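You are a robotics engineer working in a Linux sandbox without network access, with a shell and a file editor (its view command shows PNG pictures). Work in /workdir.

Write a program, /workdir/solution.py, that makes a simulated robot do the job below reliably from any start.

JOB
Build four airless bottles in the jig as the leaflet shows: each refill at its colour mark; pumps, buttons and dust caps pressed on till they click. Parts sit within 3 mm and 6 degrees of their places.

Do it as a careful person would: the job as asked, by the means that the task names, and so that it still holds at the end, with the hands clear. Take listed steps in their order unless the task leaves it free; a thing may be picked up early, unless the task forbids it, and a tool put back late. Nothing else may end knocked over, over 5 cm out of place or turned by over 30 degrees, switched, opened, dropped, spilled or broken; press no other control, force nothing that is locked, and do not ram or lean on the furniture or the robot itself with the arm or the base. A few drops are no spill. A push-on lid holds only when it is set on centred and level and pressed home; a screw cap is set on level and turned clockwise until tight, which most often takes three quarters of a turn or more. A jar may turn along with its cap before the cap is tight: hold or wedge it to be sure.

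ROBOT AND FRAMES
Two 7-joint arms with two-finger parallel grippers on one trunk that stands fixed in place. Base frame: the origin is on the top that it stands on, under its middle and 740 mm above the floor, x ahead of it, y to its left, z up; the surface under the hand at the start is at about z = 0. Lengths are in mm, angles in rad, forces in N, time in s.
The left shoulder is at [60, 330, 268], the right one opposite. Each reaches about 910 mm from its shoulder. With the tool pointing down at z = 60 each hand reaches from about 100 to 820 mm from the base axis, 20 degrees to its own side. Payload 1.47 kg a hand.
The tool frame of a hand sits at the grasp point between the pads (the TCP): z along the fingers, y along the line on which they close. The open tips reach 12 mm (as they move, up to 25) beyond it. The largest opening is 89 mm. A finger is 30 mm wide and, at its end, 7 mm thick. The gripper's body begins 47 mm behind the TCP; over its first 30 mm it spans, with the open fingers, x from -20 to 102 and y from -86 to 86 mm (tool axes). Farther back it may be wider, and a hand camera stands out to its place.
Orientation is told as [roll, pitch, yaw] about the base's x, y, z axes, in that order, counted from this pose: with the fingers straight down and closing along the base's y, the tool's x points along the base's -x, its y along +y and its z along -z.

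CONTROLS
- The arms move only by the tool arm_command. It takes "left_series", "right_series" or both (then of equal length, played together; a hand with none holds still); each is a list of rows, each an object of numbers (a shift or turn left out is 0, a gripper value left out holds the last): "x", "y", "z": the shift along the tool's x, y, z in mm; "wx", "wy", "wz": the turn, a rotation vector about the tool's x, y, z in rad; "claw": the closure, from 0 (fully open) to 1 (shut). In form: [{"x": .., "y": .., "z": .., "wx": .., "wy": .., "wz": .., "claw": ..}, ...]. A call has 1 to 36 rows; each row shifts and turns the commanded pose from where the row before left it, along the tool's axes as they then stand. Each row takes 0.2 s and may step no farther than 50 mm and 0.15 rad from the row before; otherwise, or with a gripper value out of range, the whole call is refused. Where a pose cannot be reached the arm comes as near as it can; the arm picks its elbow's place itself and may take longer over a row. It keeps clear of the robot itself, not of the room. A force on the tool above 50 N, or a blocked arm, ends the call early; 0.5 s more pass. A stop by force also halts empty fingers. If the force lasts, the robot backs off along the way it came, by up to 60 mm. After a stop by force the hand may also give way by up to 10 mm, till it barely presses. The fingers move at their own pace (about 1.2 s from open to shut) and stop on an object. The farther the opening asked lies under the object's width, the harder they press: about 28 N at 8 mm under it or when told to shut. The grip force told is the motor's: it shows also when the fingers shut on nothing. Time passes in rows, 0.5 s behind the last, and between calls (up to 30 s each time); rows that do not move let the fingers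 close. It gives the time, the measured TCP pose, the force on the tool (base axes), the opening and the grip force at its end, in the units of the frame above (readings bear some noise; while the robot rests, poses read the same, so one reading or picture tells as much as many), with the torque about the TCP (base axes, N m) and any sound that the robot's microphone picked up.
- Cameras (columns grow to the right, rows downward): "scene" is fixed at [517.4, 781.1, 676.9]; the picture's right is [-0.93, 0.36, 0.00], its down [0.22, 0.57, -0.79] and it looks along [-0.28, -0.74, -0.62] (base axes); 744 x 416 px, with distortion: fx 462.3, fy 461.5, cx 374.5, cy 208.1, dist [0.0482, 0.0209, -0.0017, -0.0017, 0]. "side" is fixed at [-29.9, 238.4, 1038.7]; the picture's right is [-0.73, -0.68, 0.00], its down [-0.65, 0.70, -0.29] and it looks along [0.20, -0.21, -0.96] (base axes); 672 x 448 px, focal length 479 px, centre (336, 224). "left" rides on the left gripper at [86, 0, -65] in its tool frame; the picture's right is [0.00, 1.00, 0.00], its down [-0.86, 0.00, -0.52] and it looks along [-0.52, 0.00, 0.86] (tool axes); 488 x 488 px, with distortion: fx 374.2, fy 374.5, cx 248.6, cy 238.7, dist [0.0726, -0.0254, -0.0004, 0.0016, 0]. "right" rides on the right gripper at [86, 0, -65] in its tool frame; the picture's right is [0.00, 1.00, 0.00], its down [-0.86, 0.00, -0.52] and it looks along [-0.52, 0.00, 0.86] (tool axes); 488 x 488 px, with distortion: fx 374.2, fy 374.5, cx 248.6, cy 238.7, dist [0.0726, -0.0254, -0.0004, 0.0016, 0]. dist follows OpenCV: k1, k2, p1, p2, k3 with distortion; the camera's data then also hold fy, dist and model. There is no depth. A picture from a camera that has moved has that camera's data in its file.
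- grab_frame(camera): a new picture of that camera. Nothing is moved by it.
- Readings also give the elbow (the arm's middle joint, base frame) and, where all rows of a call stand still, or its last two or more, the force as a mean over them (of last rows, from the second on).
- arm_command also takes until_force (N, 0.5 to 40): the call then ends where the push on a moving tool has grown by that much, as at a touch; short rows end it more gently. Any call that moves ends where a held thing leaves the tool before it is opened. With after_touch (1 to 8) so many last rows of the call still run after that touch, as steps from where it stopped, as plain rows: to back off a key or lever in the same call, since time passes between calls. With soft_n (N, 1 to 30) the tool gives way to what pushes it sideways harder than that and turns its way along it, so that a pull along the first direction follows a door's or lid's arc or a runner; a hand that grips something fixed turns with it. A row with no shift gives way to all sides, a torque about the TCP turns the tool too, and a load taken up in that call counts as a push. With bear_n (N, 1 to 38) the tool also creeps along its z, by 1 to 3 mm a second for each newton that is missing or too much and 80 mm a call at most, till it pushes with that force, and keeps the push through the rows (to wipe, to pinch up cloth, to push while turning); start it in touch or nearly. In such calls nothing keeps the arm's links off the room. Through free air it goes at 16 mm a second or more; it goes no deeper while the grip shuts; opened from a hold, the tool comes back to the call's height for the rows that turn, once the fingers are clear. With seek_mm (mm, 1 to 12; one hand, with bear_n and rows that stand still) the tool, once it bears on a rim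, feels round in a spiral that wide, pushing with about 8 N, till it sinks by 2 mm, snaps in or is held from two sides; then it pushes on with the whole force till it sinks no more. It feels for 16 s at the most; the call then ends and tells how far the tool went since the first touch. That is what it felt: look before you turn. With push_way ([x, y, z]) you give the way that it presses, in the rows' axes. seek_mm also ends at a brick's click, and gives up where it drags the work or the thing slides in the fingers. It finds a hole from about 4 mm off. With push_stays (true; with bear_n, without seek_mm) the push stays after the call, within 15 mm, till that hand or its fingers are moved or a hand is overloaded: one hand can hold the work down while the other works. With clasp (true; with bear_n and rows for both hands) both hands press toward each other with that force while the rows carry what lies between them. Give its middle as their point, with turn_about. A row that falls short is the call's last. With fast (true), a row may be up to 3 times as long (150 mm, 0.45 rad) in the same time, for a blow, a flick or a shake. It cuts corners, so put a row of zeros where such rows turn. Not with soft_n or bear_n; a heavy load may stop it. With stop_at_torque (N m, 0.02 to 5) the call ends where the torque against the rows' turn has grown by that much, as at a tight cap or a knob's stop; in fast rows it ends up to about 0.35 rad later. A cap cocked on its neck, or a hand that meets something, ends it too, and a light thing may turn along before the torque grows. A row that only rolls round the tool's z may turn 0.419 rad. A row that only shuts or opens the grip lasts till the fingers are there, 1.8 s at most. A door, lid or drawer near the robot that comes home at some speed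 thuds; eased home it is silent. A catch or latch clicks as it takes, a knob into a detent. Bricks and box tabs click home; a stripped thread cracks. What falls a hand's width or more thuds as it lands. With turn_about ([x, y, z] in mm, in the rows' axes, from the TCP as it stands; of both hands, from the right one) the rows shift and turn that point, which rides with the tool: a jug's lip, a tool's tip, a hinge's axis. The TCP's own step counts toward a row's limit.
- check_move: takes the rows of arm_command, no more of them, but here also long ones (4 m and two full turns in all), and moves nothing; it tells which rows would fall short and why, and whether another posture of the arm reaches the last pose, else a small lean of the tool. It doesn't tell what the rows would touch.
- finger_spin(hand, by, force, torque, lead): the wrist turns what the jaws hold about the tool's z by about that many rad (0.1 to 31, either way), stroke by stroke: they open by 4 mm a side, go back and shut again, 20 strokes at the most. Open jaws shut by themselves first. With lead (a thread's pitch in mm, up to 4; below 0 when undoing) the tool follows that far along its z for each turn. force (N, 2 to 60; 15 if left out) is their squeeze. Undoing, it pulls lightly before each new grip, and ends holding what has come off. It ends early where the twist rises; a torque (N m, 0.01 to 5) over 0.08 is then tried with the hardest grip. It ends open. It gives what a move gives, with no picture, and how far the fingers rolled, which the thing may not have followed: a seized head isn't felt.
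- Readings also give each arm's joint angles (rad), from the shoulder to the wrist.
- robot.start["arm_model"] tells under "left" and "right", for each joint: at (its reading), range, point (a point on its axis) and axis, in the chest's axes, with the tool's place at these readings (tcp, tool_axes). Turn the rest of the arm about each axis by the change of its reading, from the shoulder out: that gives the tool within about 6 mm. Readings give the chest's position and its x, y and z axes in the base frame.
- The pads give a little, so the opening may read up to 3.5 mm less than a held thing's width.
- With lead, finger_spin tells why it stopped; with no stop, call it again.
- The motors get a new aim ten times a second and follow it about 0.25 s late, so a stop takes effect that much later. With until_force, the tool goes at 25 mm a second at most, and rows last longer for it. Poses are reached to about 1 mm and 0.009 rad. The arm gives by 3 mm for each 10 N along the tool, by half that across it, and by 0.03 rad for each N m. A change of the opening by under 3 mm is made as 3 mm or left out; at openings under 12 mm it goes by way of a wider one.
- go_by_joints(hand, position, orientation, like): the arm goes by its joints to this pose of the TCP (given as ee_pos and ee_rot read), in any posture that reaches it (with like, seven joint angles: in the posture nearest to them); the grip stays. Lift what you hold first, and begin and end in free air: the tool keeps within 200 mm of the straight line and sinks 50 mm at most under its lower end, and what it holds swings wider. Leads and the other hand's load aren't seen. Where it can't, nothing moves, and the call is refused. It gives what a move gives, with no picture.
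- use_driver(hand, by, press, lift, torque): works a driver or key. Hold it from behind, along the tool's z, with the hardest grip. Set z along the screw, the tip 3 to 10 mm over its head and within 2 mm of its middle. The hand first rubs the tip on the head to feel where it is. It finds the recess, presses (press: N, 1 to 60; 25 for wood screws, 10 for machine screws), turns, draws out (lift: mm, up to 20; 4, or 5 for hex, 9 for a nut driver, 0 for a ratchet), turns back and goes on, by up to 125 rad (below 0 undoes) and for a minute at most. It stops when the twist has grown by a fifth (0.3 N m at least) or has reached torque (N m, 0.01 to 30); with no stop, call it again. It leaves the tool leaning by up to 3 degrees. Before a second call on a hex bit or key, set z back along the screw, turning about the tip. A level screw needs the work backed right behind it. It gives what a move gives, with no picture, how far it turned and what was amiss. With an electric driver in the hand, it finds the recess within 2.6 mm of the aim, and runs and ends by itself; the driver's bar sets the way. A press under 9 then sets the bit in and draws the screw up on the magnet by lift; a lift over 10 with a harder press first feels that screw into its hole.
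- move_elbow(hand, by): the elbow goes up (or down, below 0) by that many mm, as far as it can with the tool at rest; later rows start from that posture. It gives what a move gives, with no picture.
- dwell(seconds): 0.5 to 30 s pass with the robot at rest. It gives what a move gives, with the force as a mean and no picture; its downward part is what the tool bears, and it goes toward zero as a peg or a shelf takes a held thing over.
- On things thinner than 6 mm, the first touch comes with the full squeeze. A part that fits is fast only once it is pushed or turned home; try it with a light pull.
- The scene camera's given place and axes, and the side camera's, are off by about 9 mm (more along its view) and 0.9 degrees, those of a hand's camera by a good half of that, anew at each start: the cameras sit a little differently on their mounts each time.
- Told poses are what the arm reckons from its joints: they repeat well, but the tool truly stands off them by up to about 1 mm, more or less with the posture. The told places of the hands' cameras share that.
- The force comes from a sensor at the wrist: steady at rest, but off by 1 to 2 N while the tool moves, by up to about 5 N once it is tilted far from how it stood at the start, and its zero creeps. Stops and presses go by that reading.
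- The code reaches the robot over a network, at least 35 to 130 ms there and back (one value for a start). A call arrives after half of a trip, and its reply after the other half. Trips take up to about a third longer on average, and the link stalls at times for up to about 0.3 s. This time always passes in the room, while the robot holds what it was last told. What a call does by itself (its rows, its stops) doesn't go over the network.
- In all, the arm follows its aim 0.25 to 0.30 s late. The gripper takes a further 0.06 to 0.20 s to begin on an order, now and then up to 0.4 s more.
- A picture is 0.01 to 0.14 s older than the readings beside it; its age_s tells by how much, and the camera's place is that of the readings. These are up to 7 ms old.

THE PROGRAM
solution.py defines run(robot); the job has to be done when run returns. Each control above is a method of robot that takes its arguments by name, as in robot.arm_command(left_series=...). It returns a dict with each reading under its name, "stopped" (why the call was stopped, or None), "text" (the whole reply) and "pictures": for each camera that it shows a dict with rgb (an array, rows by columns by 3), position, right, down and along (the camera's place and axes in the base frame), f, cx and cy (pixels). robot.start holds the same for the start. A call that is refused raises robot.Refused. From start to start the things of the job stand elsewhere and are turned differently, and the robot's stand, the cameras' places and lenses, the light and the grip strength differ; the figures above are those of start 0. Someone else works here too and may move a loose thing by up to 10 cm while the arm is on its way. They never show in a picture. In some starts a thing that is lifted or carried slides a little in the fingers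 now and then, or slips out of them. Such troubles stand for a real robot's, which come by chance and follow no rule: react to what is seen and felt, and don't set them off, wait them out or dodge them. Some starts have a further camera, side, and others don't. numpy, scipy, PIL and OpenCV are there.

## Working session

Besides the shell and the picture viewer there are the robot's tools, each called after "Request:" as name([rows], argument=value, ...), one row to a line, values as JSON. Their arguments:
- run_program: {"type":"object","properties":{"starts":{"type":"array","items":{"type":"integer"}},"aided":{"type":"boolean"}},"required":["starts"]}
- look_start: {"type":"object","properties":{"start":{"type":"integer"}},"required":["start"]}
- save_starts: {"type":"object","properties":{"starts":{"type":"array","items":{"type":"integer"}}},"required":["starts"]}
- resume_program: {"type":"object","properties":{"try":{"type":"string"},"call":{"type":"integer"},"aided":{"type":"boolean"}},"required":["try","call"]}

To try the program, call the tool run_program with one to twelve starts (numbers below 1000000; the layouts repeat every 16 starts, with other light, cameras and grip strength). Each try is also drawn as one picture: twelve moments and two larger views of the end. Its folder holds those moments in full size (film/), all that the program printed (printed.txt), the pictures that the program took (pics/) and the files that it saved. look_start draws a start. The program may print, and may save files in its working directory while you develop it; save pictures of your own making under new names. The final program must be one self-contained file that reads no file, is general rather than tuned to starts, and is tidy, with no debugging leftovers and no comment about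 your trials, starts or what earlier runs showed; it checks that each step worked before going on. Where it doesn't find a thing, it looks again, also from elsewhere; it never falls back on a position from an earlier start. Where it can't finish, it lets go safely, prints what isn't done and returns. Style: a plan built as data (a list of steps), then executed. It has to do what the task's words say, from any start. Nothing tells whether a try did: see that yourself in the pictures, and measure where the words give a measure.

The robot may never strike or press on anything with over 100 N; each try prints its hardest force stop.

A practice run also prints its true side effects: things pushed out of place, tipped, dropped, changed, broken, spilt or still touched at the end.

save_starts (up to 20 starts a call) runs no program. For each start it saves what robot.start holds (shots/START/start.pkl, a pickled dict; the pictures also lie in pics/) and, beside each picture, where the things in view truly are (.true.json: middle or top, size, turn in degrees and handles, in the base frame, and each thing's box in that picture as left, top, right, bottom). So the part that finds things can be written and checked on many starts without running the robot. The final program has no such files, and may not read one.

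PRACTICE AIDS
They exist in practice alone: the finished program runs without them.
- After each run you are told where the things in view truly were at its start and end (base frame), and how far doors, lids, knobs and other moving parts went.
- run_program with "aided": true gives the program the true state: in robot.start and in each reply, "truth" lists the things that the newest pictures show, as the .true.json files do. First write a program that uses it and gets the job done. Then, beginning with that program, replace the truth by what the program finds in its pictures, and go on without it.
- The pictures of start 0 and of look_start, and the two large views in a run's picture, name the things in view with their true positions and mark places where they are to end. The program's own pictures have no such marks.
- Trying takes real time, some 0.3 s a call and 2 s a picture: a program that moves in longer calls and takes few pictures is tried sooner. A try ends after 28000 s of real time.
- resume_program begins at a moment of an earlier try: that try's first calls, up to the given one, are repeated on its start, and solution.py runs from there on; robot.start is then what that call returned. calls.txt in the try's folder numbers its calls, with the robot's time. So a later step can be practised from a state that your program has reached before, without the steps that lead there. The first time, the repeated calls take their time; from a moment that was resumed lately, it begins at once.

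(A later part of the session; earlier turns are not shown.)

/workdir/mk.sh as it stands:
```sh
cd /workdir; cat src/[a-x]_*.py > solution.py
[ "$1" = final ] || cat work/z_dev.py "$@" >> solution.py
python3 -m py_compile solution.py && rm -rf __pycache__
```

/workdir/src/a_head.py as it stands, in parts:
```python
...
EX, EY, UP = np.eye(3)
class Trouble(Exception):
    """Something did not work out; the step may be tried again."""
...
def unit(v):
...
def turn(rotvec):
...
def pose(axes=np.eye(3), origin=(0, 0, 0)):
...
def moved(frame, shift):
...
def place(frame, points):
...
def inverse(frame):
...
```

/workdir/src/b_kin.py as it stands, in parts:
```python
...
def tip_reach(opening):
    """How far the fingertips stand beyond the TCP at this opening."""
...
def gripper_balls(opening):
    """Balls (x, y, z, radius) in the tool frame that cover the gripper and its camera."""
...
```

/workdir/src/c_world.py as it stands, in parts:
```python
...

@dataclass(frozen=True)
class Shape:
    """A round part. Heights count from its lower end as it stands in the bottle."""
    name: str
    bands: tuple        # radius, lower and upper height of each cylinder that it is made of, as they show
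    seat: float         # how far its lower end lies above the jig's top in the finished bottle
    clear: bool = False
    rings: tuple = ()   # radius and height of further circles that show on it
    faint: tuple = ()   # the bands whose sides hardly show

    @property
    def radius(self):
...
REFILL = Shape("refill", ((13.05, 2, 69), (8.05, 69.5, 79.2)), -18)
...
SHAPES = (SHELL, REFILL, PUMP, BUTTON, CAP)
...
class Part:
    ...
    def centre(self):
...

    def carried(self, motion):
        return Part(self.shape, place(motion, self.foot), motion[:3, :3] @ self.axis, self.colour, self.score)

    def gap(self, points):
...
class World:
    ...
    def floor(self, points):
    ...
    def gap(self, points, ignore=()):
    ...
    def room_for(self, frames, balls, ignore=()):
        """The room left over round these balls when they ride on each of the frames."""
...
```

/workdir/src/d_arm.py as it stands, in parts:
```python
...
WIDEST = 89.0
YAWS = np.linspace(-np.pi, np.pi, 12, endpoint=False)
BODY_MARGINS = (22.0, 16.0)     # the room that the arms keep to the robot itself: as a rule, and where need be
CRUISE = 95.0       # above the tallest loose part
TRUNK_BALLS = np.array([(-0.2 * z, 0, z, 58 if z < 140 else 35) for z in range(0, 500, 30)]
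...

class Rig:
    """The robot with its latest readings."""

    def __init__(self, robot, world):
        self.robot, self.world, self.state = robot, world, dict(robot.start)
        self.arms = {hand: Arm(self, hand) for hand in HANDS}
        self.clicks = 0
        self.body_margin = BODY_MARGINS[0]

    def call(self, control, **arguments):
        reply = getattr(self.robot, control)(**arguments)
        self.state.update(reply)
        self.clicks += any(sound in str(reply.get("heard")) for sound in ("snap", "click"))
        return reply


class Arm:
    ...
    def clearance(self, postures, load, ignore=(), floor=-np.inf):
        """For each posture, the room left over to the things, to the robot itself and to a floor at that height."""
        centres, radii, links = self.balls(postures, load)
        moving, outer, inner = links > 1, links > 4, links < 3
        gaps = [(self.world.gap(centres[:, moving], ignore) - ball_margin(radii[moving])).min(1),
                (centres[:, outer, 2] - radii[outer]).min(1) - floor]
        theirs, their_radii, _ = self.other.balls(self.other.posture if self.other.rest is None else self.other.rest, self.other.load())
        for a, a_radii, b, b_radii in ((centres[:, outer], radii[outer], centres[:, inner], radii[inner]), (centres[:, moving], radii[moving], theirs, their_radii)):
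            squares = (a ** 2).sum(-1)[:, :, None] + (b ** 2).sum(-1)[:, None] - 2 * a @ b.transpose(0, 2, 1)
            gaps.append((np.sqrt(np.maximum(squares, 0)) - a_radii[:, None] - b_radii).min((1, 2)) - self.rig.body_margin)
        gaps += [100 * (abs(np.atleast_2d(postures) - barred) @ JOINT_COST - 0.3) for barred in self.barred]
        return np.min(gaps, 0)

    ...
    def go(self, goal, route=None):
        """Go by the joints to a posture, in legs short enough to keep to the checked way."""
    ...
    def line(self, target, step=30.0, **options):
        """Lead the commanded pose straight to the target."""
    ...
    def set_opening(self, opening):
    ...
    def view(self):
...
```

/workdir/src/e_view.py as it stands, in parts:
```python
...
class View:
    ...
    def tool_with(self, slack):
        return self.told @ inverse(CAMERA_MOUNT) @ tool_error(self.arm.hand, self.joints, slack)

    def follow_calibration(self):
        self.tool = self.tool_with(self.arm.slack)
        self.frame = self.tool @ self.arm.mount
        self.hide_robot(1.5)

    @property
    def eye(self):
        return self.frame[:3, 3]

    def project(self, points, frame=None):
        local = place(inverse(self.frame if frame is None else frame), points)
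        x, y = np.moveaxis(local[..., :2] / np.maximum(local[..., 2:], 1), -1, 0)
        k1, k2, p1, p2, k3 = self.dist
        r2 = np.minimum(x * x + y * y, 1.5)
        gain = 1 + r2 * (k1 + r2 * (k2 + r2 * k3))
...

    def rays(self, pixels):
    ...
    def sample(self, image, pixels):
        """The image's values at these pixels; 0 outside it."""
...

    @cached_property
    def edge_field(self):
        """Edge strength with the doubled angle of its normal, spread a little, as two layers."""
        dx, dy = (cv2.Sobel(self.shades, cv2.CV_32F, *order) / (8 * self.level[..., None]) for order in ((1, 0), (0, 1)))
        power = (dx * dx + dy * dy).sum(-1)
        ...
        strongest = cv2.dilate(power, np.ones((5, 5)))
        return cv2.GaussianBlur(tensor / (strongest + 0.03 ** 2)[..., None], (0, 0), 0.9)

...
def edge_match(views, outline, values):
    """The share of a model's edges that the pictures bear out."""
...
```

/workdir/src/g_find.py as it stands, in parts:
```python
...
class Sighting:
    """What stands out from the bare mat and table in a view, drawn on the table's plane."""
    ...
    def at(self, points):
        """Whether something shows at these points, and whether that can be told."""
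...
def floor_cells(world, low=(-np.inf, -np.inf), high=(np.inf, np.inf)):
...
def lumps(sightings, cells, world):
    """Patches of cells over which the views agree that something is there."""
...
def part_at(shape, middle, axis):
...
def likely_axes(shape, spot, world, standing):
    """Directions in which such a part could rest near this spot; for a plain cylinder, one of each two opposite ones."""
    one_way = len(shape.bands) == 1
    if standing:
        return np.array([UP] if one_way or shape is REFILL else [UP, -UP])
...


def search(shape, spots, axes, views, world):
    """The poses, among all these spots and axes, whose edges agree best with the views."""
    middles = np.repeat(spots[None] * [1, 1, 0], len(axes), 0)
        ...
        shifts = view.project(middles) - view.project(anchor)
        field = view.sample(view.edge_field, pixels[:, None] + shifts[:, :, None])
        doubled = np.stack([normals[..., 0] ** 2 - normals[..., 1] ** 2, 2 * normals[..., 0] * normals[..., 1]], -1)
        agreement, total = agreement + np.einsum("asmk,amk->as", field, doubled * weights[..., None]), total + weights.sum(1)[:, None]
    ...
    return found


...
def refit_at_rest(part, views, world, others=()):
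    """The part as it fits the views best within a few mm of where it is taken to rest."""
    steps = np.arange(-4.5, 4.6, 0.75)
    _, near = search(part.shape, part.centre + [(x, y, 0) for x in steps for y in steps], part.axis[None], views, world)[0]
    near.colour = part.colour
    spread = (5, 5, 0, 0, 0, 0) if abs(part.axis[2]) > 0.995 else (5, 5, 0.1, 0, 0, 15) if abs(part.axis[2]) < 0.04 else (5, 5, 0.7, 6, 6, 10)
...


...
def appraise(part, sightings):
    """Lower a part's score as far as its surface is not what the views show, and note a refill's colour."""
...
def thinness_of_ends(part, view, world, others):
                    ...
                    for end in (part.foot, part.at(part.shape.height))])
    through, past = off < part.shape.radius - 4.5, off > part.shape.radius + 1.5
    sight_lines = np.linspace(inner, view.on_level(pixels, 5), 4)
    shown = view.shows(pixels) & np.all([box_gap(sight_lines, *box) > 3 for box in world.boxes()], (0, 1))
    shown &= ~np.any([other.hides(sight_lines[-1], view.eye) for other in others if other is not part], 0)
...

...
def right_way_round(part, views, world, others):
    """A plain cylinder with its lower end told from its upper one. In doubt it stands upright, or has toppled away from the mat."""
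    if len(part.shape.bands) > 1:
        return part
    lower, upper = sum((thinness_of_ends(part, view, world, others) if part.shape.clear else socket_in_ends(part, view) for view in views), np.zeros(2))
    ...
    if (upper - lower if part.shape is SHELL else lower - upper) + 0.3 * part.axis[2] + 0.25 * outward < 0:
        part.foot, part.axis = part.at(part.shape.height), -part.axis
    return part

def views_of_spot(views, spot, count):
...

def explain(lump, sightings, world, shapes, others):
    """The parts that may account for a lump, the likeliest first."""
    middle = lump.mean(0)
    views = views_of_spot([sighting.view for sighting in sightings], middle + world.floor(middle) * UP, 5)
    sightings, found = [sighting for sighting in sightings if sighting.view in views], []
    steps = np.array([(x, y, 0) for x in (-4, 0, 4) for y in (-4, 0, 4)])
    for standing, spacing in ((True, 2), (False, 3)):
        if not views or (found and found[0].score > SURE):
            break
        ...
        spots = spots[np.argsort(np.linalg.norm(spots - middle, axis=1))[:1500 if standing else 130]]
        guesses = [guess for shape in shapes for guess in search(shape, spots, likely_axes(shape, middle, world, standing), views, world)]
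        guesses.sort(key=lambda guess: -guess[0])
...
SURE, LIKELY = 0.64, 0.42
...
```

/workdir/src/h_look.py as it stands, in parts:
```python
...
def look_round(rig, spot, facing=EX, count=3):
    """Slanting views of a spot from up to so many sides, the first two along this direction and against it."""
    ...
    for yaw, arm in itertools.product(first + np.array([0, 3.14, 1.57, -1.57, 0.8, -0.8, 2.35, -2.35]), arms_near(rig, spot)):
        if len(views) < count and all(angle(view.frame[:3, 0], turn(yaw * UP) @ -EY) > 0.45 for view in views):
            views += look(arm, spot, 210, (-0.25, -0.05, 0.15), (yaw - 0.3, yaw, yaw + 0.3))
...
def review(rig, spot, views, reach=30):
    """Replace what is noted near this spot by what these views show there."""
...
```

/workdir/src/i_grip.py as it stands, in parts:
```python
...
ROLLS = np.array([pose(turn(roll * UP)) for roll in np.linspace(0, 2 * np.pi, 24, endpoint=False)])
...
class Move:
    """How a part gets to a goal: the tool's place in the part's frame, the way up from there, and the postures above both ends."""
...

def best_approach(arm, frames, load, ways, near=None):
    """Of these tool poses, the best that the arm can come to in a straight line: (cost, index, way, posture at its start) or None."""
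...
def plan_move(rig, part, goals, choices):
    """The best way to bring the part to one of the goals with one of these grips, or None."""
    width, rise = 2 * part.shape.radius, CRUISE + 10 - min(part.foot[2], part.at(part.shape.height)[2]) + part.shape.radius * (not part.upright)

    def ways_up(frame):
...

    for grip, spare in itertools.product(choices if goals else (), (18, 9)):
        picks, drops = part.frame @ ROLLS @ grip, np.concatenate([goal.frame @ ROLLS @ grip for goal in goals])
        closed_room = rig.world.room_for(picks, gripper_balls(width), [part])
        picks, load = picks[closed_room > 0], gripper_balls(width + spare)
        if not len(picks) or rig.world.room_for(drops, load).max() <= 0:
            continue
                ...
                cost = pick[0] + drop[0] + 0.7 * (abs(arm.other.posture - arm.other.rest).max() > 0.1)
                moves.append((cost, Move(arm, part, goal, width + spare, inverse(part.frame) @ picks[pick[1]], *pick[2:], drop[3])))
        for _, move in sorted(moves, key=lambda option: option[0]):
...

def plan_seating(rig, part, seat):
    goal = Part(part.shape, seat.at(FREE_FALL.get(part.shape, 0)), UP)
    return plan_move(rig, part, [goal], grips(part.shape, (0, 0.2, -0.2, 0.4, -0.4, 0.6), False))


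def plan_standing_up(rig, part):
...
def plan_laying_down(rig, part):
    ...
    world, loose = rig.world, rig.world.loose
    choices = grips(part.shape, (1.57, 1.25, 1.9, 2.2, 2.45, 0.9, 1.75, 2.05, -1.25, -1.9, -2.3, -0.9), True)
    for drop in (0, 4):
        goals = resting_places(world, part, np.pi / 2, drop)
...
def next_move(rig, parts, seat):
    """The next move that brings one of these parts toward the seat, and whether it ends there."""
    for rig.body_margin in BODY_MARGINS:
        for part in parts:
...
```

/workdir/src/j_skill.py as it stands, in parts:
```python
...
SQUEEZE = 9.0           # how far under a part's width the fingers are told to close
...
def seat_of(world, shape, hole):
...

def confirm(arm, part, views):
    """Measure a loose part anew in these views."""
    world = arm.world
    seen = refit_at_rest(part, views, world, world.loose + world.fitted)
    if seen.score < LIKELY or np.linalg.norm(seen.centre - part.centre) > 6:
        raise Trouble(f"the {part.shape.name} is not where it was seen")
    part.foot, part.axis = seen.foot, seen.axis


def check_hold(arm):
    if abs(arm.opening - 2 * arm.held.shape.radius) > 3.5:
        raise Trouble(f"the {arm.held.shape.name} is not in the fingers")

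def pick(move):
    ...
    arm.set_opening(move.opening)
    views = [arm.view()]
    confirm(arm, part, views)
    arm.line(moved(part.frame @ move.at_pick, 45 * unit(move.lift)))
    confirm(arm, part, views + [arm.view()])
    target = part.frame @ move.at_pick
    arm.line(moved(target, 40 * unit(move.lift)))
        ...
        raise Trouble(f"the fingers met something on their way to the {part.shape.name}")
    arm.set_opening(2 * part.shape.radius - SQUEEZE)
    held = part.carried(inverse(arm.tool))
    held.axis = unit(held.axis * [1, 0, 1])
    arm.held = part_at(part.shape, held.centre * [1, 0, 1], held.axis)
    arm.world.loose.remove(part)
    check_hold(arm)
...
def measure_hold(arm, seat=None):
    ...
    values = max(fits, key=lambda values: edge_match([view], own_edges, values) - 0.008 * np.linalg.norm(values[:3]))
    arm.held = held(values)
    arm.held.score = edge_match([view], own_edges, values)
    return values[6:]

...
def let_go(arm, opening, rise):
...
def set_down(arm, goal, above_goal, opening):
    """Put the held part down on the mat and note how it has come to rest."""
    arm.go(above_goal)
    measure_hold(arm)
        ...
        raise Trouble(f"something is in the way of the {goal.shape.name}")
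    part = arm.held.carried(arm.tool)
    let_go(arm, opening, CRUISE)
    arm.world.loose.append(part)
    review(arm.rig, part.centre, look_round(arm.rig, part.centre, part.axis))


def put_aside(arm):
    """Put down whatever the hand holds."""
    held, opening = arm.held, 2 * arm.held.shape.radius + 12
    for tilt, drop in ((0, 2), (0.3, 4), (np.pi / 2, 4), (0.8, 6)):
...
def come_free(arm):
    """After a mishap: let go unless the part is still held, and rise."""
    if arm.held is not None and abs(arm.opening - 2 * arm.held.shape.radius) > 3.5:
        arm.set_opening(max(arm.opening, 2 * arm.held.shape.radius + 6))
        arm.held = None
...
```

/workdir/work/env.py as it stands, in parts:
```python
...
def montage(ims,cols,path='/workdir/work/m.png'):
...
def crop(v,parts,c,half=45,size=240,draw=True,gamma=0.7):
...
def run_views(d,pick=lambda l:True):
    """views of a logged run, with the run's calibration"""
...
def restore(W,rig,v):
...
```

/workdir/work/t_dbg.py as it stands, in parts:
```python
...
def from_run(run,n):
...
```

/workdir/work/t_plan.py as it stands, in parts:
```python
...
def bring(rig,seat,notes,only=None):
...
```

```bash
cd /workdir && cat > work/t_rev.py <<'EOF'
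exec(open('/workdir/work/env.py').read())
D=lambda p:f"{p.shape.name}{p.centre.round(1)}{p.axis.round(2)}{p.score:.2f}"
for a,b,c,d in ((297,375,401,413),(419,459,486,498)):
    W,rig,V=run_views('023_start5',lambda l:a<=l['n']<=b or c<=l['n']<=d); restore(W,rig,V[-1])
    spot=np.array([554.4,358.4,13]); views=[v for v in V if v.n>=c]+views_of_spot([v for v in V if v.n<c],spot,2)
    others=[p for p in W.loose if np.linalg.norm(p.centre-spot)>30]
    low,high=spot[:2]-55,spot[:2]+55
    cells=floor_cells(W,low-110,high+110); S=[Sighting(v,W,cells) for v in views]
    for l in lumps(S,floor_cells(W,low,high),W):
        print('lump',l.mean(0),l.min(0),l.max(0),len(l),[D(p) for p in explain(l,S,W,SHAPES,others+W.fitted)])
    p=refit_at_rest(part_at(REFILL,spot,unit([1,-.03,0])),views,W); print(D(p),D(appraise(p,S)),[v.n for v in views])
EOF
python3 work/t_rev.py
```

```text
lump [554.86 357.38   0.  ] [511.4 335.4   0. ] [599.4 371.4   0. ] 580 ['refill[553.5 357.6  17.6][ 0.99 -0.   -0.17]0.51', 'refill[545.2 357.6  19.4][-0.98  0.    0.18]0.46', 'pump[525.8 361.9  17.8][ 0.  0. -1.]0.30', 'shell[547.2 353.4  23.5][-0.98  0.    0.19]0.16', 'shell[546.1 354.   16.5][ 1.   -0.01  0.  ]0.15', 'pump[545.3 353.3  16.4][ 0. -1.  0.]0.13', 'pump[525.5 360.7  17.8][ 0.  0. -1.]0.12', 'dust cap[532.  361.9  16.4][0. 0. 1.]0.08', 'button[526.1 360.3   8.3][0. 0. 1.]0.07', 'button[577.8 358.4   8.3][0. 0. 1.]0.06']
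refill[554.6 358.4  13. ][ 1.   -0.04  0.  ]0.82 refill[554.6 358.4  13. ][ 1.   -0.04  0.  ]0.82 [407, 409, 413, 318, 320]
lump [556.76 356.52   0.  ] [511.4 335.4   0. ] [599.4 371.4   0. ] 611 ['refill[545.1 359.5  16.5][-1.    0.01  0.  ]0.46', 'refill[554.3 360.   13.1][ 0.99 -0.12  0.  ]0.38', 'shell[551.3 354.2  16.5][-0.99  0.12  0.  ]0.18', 'pump[525.4 360.5  17.8][ 0.  0. -1.]0.17', 'pump[525.2 360.5  17.8][ 0.  0. -1.]0.17', 'dust cap[531.6 360.7  16.4][0. 0. 1.]0.12', 'shell[544.6 362.   22.8][-0.98  0.    0.19]0.12', 'button[525.7 360.7   8.3][0. 0. 1.]0.11', 'button[526.  361.2   8.3][0. 0. 1.]0.09']
refill[554.5 358.3  13.1][ 1.   -0.04  0.  ]0.69 refill[554.5 358.3  13.1][ 1.   -0.04  0.  ]0.69 [492, 494, 498, 438, 428]
```

```bash
cd /workdir && for s in 4 7; do grep -E 'review.*button|look_round  |Move\(.* button.*False' runs/023_start$s/out.txt | grep -v find_parts | cut -c1-200; done
```

```text
[  81  102.6]  > look_round  [ 527.24 -125.68   11.53] [ 0.98 -0.2  -0.  ]
[  95  148.1]  < review None [button[ 527.4 -125.7   11.5][ 0.98 -0.2  -0.  ](0.82[0.  0.4])] 0.8s
[ 443  623.5]  < choose_move [Move(left button[ 527.4 -125.7   11.5][ 0.98 -0.2  -0.  ](0.82[0.  0.4]) -> button[ 425.7 -115.3   21.5][1. 0. 0.](0.00) pitch 90 open 32.0 toolz [ 0.05  0.25 -0.97]) Fal
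[ 461  653.9]   > look_round  [ 425.97 -114.98   21.75] [ 1. -0. -0.]
[ 477  683.0]   < review None [button[ 426.9 -115.1   21.6][ 1.   -0.01  0.  ](0.84[0.6 0. ])] 0.5s
[ 477  683.0]  < choose_move [Move(right button[ 426.9 -115.1   21.6][ 1.   -0.01  0.  ](0.84[0.6 0. ]) -> button[ 345.7 -115.3   24.6][-0.23 -0.39  0.89](0.00) pitch 82 open 41.0 toolz [-0.15  0.   -
[ 494  712.9]   > look_round  [ 346.05 -115.79   21.47] [-0.23 -0.39  0.89]
[ 510  742.7]   < review None [button[ 350.2 -112.5   18.3](0.84[ 0.  -0.7])] 0.2s
[  78   90.5]  > look_round  [ 530.89 -311.34   11.52] [1.   0.02 0.  ]
[  94  141.6]  < review None [button[ 530.9 -311.    11.5][1.   0.02 0.  ](0.75[0.6 0. ])] 0.7s
[  94  141.6]  > look_round  [176.6   22.59  23.04] [-0.46  0.    0.89]
[ 112  175.8]  > look_round  [167.17 124.02  37.  ] [0. 0. 1.]
[ 267  424.0]   > look_round  [291.19  50.61  59.6 ]
[ 524  759.4]  < choose_move [Move(right button[ 530.9 -311.    11.5][1.   0.02 0.  ](0.75[0.6 0. ]) -> button[ 410.5 -183.2   24.6][-0.23  0.39  0.89](0.00) pitch 73 open 41.0 toolz [-0.29 -0.01 -0.9
[ 543  791.8]   > look_round  [ 410.96 -183.5    19.88] [-0.23  0.39  0.89]
[ 558  817.9]   < review None [button[ 413.6 -187.7   18.3](0.84[ 0.  -0.8])] 0.2s
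```

```bash
cd /workdir && python3 - <<'EOF'
exec(open('work/env.py').read())
ims=[]
for run,a,b,c in (('023_start4',82,95,(527.4,-125.7,11.5)),('023_start4',462,477,(426.9,-115,21.6)),('023_start4',495,510,(350.2,-112.5,18.3)),('023_start7',79,94,(530.9,-311,11.5))):
    W,rig,V=run_views(run,lambda l:a<=l['n']<=b)
    for v in V: ims.append(crop(v,[],np.array(c),24,200))
montage(ims,6)
EOF
```

```text
(no output)
```

View /workdir/work/m.png

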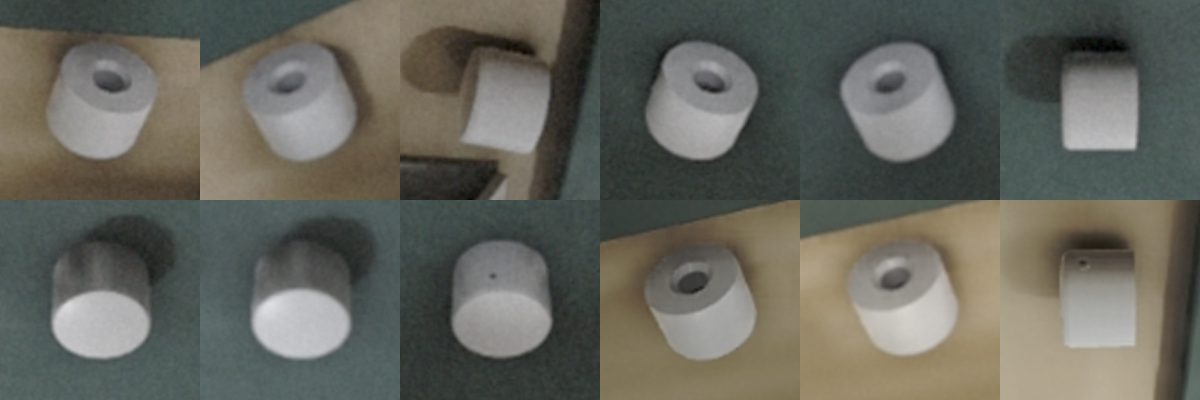

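```bash
cd /workdir && python3 - <<'EOF'
import re
def sub(f,a,b,n=1):
    s=open('src/'+f).read(); assert s.count(a)>=1,(f,a); open('src/'+f,'w').write(s.replace(a,b) if n==0 else s.replace(a,b,n))
sub('h_look.py','turn(yaw * UP) @ -EY','turn(yaw * UP) @ EY')
sub('e_view.py','''    @cached_property
    def edge_field(self):
        """Edge strength with the doubled angle of its normal, spread a little, as two layers."""
''','''    @cached_property
    def edge_field(self):
        """Edge strength with the doubled angle of its normal, as two layers."""
''')
sub('e_view.py','return cv2.GaussianBlur(tensor / (strongest + 0.03 ** 2)[..., None], (0, 0), 0.9)','return tensor / (strongest + 0.03 ** 2)[..., None]')
sub('g_find.py','''def search(shape, spots, axes, views, world):
    """The poses, among all these spots and axes, whose edges agree best with the views."""''','''def search(shape, spots, axes, views, world, spacing):
    """The poses, among all these spots and axes, whose edges agree best with the views; spacing is that of the spots."""''')
sub('g_find.py','''        field = view.sample(view.edge_field, pixels[:, None] + shifts[:, :, None])
''','''        blur = max(0.9, 0.3 * spacing * view.focal[0] / np.linalg.norm(view.eye - anchor))
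        field = view.sample(cv2.GaussianBlur(view.edge_field, (0, 0), blur) * (blur / 0.9) ** 0.5, pixels[:, None] + shifts[:, :, None])
''')
sub('g_find.py','''    _, near = search(part.shape, part.centre + [(x, y, 0) for x in steps for y in steps], part.axis[None], views, world)[0]
''','''    axes = np.array([turn(yaw * UP) @ part.axis for yaw in ((0,) if abs(part.axis[2]) > 0.995 else (0, -0.045, 0.045, -0.09, 0.09))])
    _, near = search(part.shape, part.centre + [(x, y, 0) for x in steps for y in steps], axes, views, world, 0.75)[0]
''')
sub('g_find.py','likely_axes(shape, middle, world, standing), views, world)]','likely_axes(shape, middle, world, standing), views, world, spacing)]')
sub('g_find.py','''def explain(lump, sightings, world, shapes, others):
    """The parts that may account for a lump, the likeliest first."""
    middle = lump.mean(0)
    views = views_of_spot([sighting.view for sighting in sightings], middle + world.floor(middle) * UP, 5)
    sightings, found = [sighting for sighting in sightings if sighting.view in views], []
''','''def explain(lump, sightings, world, shapes, others):
    """The parts that may account for a lump, the likeliest first. What was noted there before is tried first."""
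    middle = lump.mean(0)
    views = views_of_spot([sighting.view for sighting in sightings], middle + world.floor(middle) * UP, 5)
    sightings = [sighting for sighting in sightings if sighting.view in views]
    noted = [part for part in world.loose if part not in others and np.linalg.norm(lump - part.centre * [1, 1, 0], axis=1).min() < 6]
    found = sorted((appraise(refit_at_rest(part, views, world, others), sightings) for part in noted if views), key=lambda part: -part.score)
''')
sub('g_find.py','''    through, past = off < part.shape.radius - 4.5, off > part.shape.radius + 1.5
''','''    through, past = off < part.shape.radius - 4.5, off > part.shape.radius + 1.5
    through &= abs(unit(way) @ part.axis) > 0.35
''')
sub('c_world.py','''    def carried(self, motion):''','''    @property
    def width(self):
        """For a part in the tool frame: its size between the fingers."""
        return self.shape.height if abs(self.axis[1]) > 0.7 else 2 * self.shape.radius

    def turn_over(self):
        self.foot, self.axis = self.at(self.shape.height), -self.axis

    def carried(self, motion):''')
sub('c_world.py','''    @property
    def height(self):
        return self.bands[-1][2]
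''','''    @property
    def height(self):
        return self.bands[-1][2]

    @property
    def plain(self):
        """Whether its outline is the same either way round."""
        return len(self.bands) == 1
''')
sub('g_find.py','        part.foot, part.axis = part.at(part.shape.height), -part.axis\n','        part.turn_over()\n')
sub('g_find.py','    if len(part.shape.bands) > 1:\n','    if not part.shape.plain:\n')
sub('g_find.py','    one_way = len(shape.bands) == 1\n','')
sub('g_find.py','one_way','shape.plain',0)
EOF
cat > work/t_conf.py <<'EOF'
exec(open('/workdir/work/env.py').read())
for run in sys.argv[1:]:
    W,rig,V=run_views(run,lambda l:l['stack'][-3:-1]==['pick','view'] or 'pick' in l['stack'][-3:])
    rows=[]
    for a,b in zip(V,V[1:]):
        if b.n-a.n!=2: continue
        restore(W,rig,b); p=min(W.loose,key=lambda p:np.linalg.norm(p.centre-place(b.tool,(0,0,50)))); O=W.loose+W.fitted
        r1=refit_at_rest(p,[a],W,O); both=refit_at_rest(p,[a,b],W,O); last=refit_at_rest(p,[b],W,O)
        rows.append(f"{p.shape.name[:3]}{'' if p.upright else '*'} {r1.score:.2f}/{last.score:.2f} d{np.linalg.norm(last.centre-both.centre):.1f}")
    print(run,' | '.join(rows))
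EOF
python3 work/t_rev.py | cut -c1-200; python3 work/t_conf.py 023_start4 023_start5 023_start7 023_start9
```

```text
lump [554.86 357.38   0.  ] [511.4 335.4   0. ] [599.4 371.4   0. ] 580 ['refill[554.5 358.4  13. ][ 1.   -0.04  0.  ]0.82']
refill[554.6 358.4  13. ][ 1.   -0.04  0.  ]0.82 refill[554.6 358.4  13. ][ 1.   -0.04  0.  ]0.82 [407, 409, 413, 318, 320]
lump [556.76 356.52   0.  ] [511.4 335.4   0. ] [599.4 371.4   0. ] 611 ['refill[554.5 358.3  13.1][ 1.   -0.04  0.  ]0.69']
refill[554.5 358.3  13.1][ 1.   -0.04  0.  ]0.69 refill[554.5 358.3  13.1][ 1.   -0.04  0.  ]0.69 [492, 494, 498, 438, 428]
023_start4 she 0.76/0.76 d0.0 | she 0.78/0.81 d0.1 | she 0.77/0.80 d0.1 | she 0.77/0.80 d0.1 | ref 0.84/0.89 d0.0 | ref 0.84/0.86 d0.1 | ref 0.86/0.85 d0.1 | ref 0.86/0.88 d0.0 | pum 0.71/0.74 d0.2 | pum 0.71/0.70 d0.1 | pum 0.73/0.75 d0.1 | pum 0.66/0.70 d0.1 | but 0.86/0.83 d0.1 | but 0.87/0.85 d0.1 | but 0.86/0.83 d0.3 | but* 0.67/0.72 d0.2 | but* 0.78/0.78 d0.1 | but 0.85/0.84 d0.1 | dus 0.83/0.82 d0.1 | dus 0.85/0.84 d0.1 | dus 0.81/0.80 d0.1 | dus 0.83/0.82 d0.1
023_start5 she 0.66/0.67 d0.1 | she 0.73/0.69 d0.1 | she 0.76/0.78 d0.2 | she 0.80/0.78 d0.1 | ref 0.89/0.89 d0.1 | ref* 0.63/0.36 d6.1
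023_start7 she 0.72/0.73 d0.1 | she 0.76/0.79 d0.1 | she 0.78/0.78 d0.1 | she 0.68/0.69 d0.1 | ref 0.89/0.87 d0.1 | ref 0.88/0.85 d0.0 | ref 0.89/0.88 d0.1 | ref 0.88/0.89 d0.1 | pum 0.72/0.75 d0.1 | pum 0.73/0.76 d0.1 | pum 0.73/0.70 d0.2 | pum* 0.68/0.82 d0.4 | but 0.84/0.81 d0.1 | but 0.82/0.82 d0.1 | but 0.81/0.82 d0.1 | but* 0.72/0.71 d0.2 | but 0.80/0.77 d0.2 | dus 0.83/0.81 d0.2 | dus 0.82/0.81 d0.0 | dus 0.77/0.78 d0.1 | dus 0.86/0.85 d0.0
023_start9 she 0.79/0.84 d0.0 | she 0.81/0.82 d0.1 | she 0.78/0.80 d0.0 | she* 0.58/0.55 d0.3 | she* 0.68/0.80 d0.0 | she* 0.81/0.84 d0.2 | ref 0.92/0.90 d0.0 | ref 0.88/0.88 d0.1 | ref 0.90/0.90 d0.0 | ref 0.88/0.89 d0.1 | ref 0.92/0.90 d0.1 | ref 0.92/0.90 d0.2 | ref 0.87/0.90 d0.1 | ref 0.89/0.89 d0.1 | ref 0.90/0.89 d0.1
```

```bash
cd /workdir && python3 - <<'EOF'
def sub(f,a,b,n=1):
    s=open('src/'+f).read(); assert s.count(a)>=1,(f,a); open('src/'+f,'w').write(s.replace(a,b) if n==0 else s.replace(a,b,n))
sub('i_grip.py','''def best_approach(''','''def lengthwise_grips(shape):
    """Places of the tool in a part's frame from which the fingers close on its two ends."""
    axes = [np.column_stack([-side * EY, side * UP, -EX]) for side in (1, -1)]
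    return [pose(axis, shape.height / 2 * UP + (tip_reach(shape.height) - depth) * EX) for depth in (7, 4, 1) for axis in axes]


def best_approach(''')
sub('i_grip.py','''    width, rise = 2 * part.shape.radius, CRUISE + 10 - min(part.foot[2], part.at(part.shape.height)[2]) + part.shape.radius * (not part.upright)
''','''    rise = CRUISE + 10 - min(part.foot[2], part.at(part.shape.height)[2]) + part.shape.radius * (not part.upright)
''')
sub('i_grip.py','''    for grip, spare in itertools.product(choices if goals else (), (18, 9)):
        picks, drops = part.frame @ ROLLS @ grip, np.concatenate([goal.frame @ ROLLS @ grip for goal in goals])
        closed_room = rig.world.room_for(picks, gripper_balls(width), [part])
        picks, load = picks[closed_room > 0], gripper_balls(width + spare)
''','''    for grip, spare in itertools.product(choices if goals else (), rig.care.spares):
        picks, drops = part.frame @ ROLLS @ grip, np.concatenate([goal.frame @ ROLLS @ grip for goal in goals])
        width = part.carried(inverse(picks[0])).width
        opening = min(width + spare, WIDEST)
        picks, load = picks[rig.world.room_for(picks, gripper_balls(width), [part]) > 0], gripper_balls(opening)
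''')
sub('i_grip.py','Move(arm, part, goal, width + spare,','Move(arm, part, goal, opening,')
sub('i_grip.py','''def plan_seating(rig, part, seat):
''','''def plan_seating(rig, part, seat):
    """A move to the seat. A plain cylinder has to stand first, as only then do its ends show for sure."""
    if part.shape.plain and part.axis[2] < 0.7:
        return None
''')
sub('i_grip.py','''-1.25, -1.9, -2.3, -0.9), True)
''','''-1.25, -1.9, -2.3, -0.9), True) + lengthwise_grips(part.shape)
''')
sub('i_grip.py','for rig.body_margin in BODY_MARGINS:','for rig.care in (AMPLE, TIGHT):')
sub('d_arm.py','''BODY_MARGINS = (22.0, 16.0)     # the room that the arms keep to the robot itself: as a rule, and where need be
''','')
sub('d_arm.py','''class Rig:''','''@dataclass(frozen=True)
class Care:
    """How much room the arms allow themselves."""
    body_margin: float      # to the robot itself
    spares: tuple           # by how much the open fingers may be wider than a part


AMPLE, TIGHT = Care(22.0, (18, 9)), Care(16.0, (9, 5.5))


class Rig:''')
sub('d_arm.py','self.body_margin = BODY_MARGINS[0]','self.care = AMPLE')
sub('d_arm.py','self.rig.body_margin','self.rig.care.body_margin')
sub('j_skill.py','''def confirm(arm, part, views):
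    """Measure a loose part anew in these views."""
    world = arm.world
    seen = refit_at_rest(part, views, world, world.loose + world.fitted)
    if seen.score < LIKELY or np.linalg.norm(seen.centre - part.centre) > 6:
        raise Trouble(f"the {part.shape.name} is not where it was seen")
    part.foot, part.axis = seen.foot, seen.axis
''','''def confirm(arm, part):
    """Measure a loose part anew from where the hand is."""
    world = arm.world
    seen = refit_at_rest(part, [arm.view()], world, world.loose + world.fitted)
    if seen.score < max(LIKELY, 0.65 * part.score) or np.linalg.norm(seen.centre - part.centre) > 6:
        raise Trouble(f"the {part.shape.name} is not where it was seen")
    part.foot, part.axis, part.score = seen.foot, seen.axis, seen.score
''')
sub('j_skill.py','''def check_hold(arm):
    if abs(arm.opening - 2 * arm.held.shape.radius) > 3.5:
''','''def check_hold(arm):
    if abs(arm.opening - arm.held.width) > 3.5:
''')
sub('j_skill.py','''    views = [arm.view()]
    confirm(arm, part, views)
    arm.line(moved(part.frame @ move.at_pick, 45 * unit(move.lift)))
    confirm(arm, part, views + [arm.view()])
''','''    confirm(arm, part)
    arm.line(moved(part.frame @ move.at_pick, 45 * unit(move.lift)))
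    confirm(arm, part)
''')
sub('j_skill.py','''    arm.set_opening(2 * part.shape.radius - SQUEEZE)
    held = part.carried(inverse(arm.tool))
    held.axis = unit(held.axis * [1, 0, 1])
    arm.held = part_at(part.shape, held.centre * [1, 0, 1], held.axis)
''','''    arm.set_opening(part.carried(inverse(arm.tool)).width - SQUEEZE)
    held = part.carried(inverse(arm.tool))
    arm.held = part_at(part.shape, held.centre * [1, 0, 1], unit(held.axis * (EY if abs(held.axis[1]) > 0.7 else 1 - EY)))
    arm.held.colour = part.colour
''')
sub('j_skill.py','''    arm.held = held(values)
    arm.held.score = edge_match([view], own_edges, values)
''','''    arm.held = held(values)
    arm.held.colour, arm.held.score = expected.colour, edge_match([view], own_edges, values)
''')
sub('j_skill.py','''    part = arm.held.carried(arm.tool)
    let_go(arm, opening, CRUISE)
    arm.world.loose.append(part)
    review(arm.rig, part.centre, look_round(arm.rig, part.centre, part.axis))
''','''    part = arm.held.carried(arm.tool)
    let_go(arm, opening, CRUISE)
    world.loose.append(part)
    review(arm.rig, part.centre, look_round(arm.rig, part.centre, part.axis))
    for seen in world.loose:
        if seen.shape is part.shape and seen.shape.plain and abs(seen.axis[2]) < 0.3 and seen.axis @ part.axis < -0.8 and seen.gap(part.centre) < 10:
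            seen.turn_over()
''')
sub('j_skill.py','''    """Put the held part down on the mat and note how it has come to rest."""
    arm.go(above_goal)''','''    """Put the held part down on the mat and note how it has come to rest; a lying one still points the same way."""
    world = arm.world
    arm.go(above_goal)''')
sub('j_skill.py','held, opening = arm.held, 2 * arm.held.shape.radius + 12','held, opening = arm.held, min(arm.held.width + 12, WIDEST)')
sub('j_skill.py','''    if arm.held is not None and abs(arm.opening - 2 * arm.held.shape.radius) > 3.5:
        arm.set_opening(max(arm.opening, 2 * arm.held.shape.radius + 6))''','''    if arm.held is not None and abs(arm.opening - arm.held.width) > 3.5:
        arm.set_opening(max(arm.opening, arm.held.width + 6))''')
EOF
cat >> work/t_dbg.py <<'EOF'
if len(sys.argv)>1 and sys.argv[1]=='b':
  for n in (296,684):
    W,rig=from_run('023_start5',n); p=[p for p in W.loose if p.colour=='yellow'][0]; notes=[]
    bring(rig,seat_of(W,REFILL,1),notes); print(notes)
EOF
python3 work/t_dbg.py b
```

```text
['l refill[554 358  13][ 1. -0.  0.] lay p90 o6 7s', 'l refill[440 460  23][1. 0. 0.] up0 p46 o18 1s']
['l refill[629 364  13][1.  0.2 0. ] lay p90 o63 6s', 'l refill[440 460  23][0.5 0.9 0. ] up0 p54 o18 1s']
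```

```bash
cd /workdir && bash mk.sh
```

```text
(no output)
```

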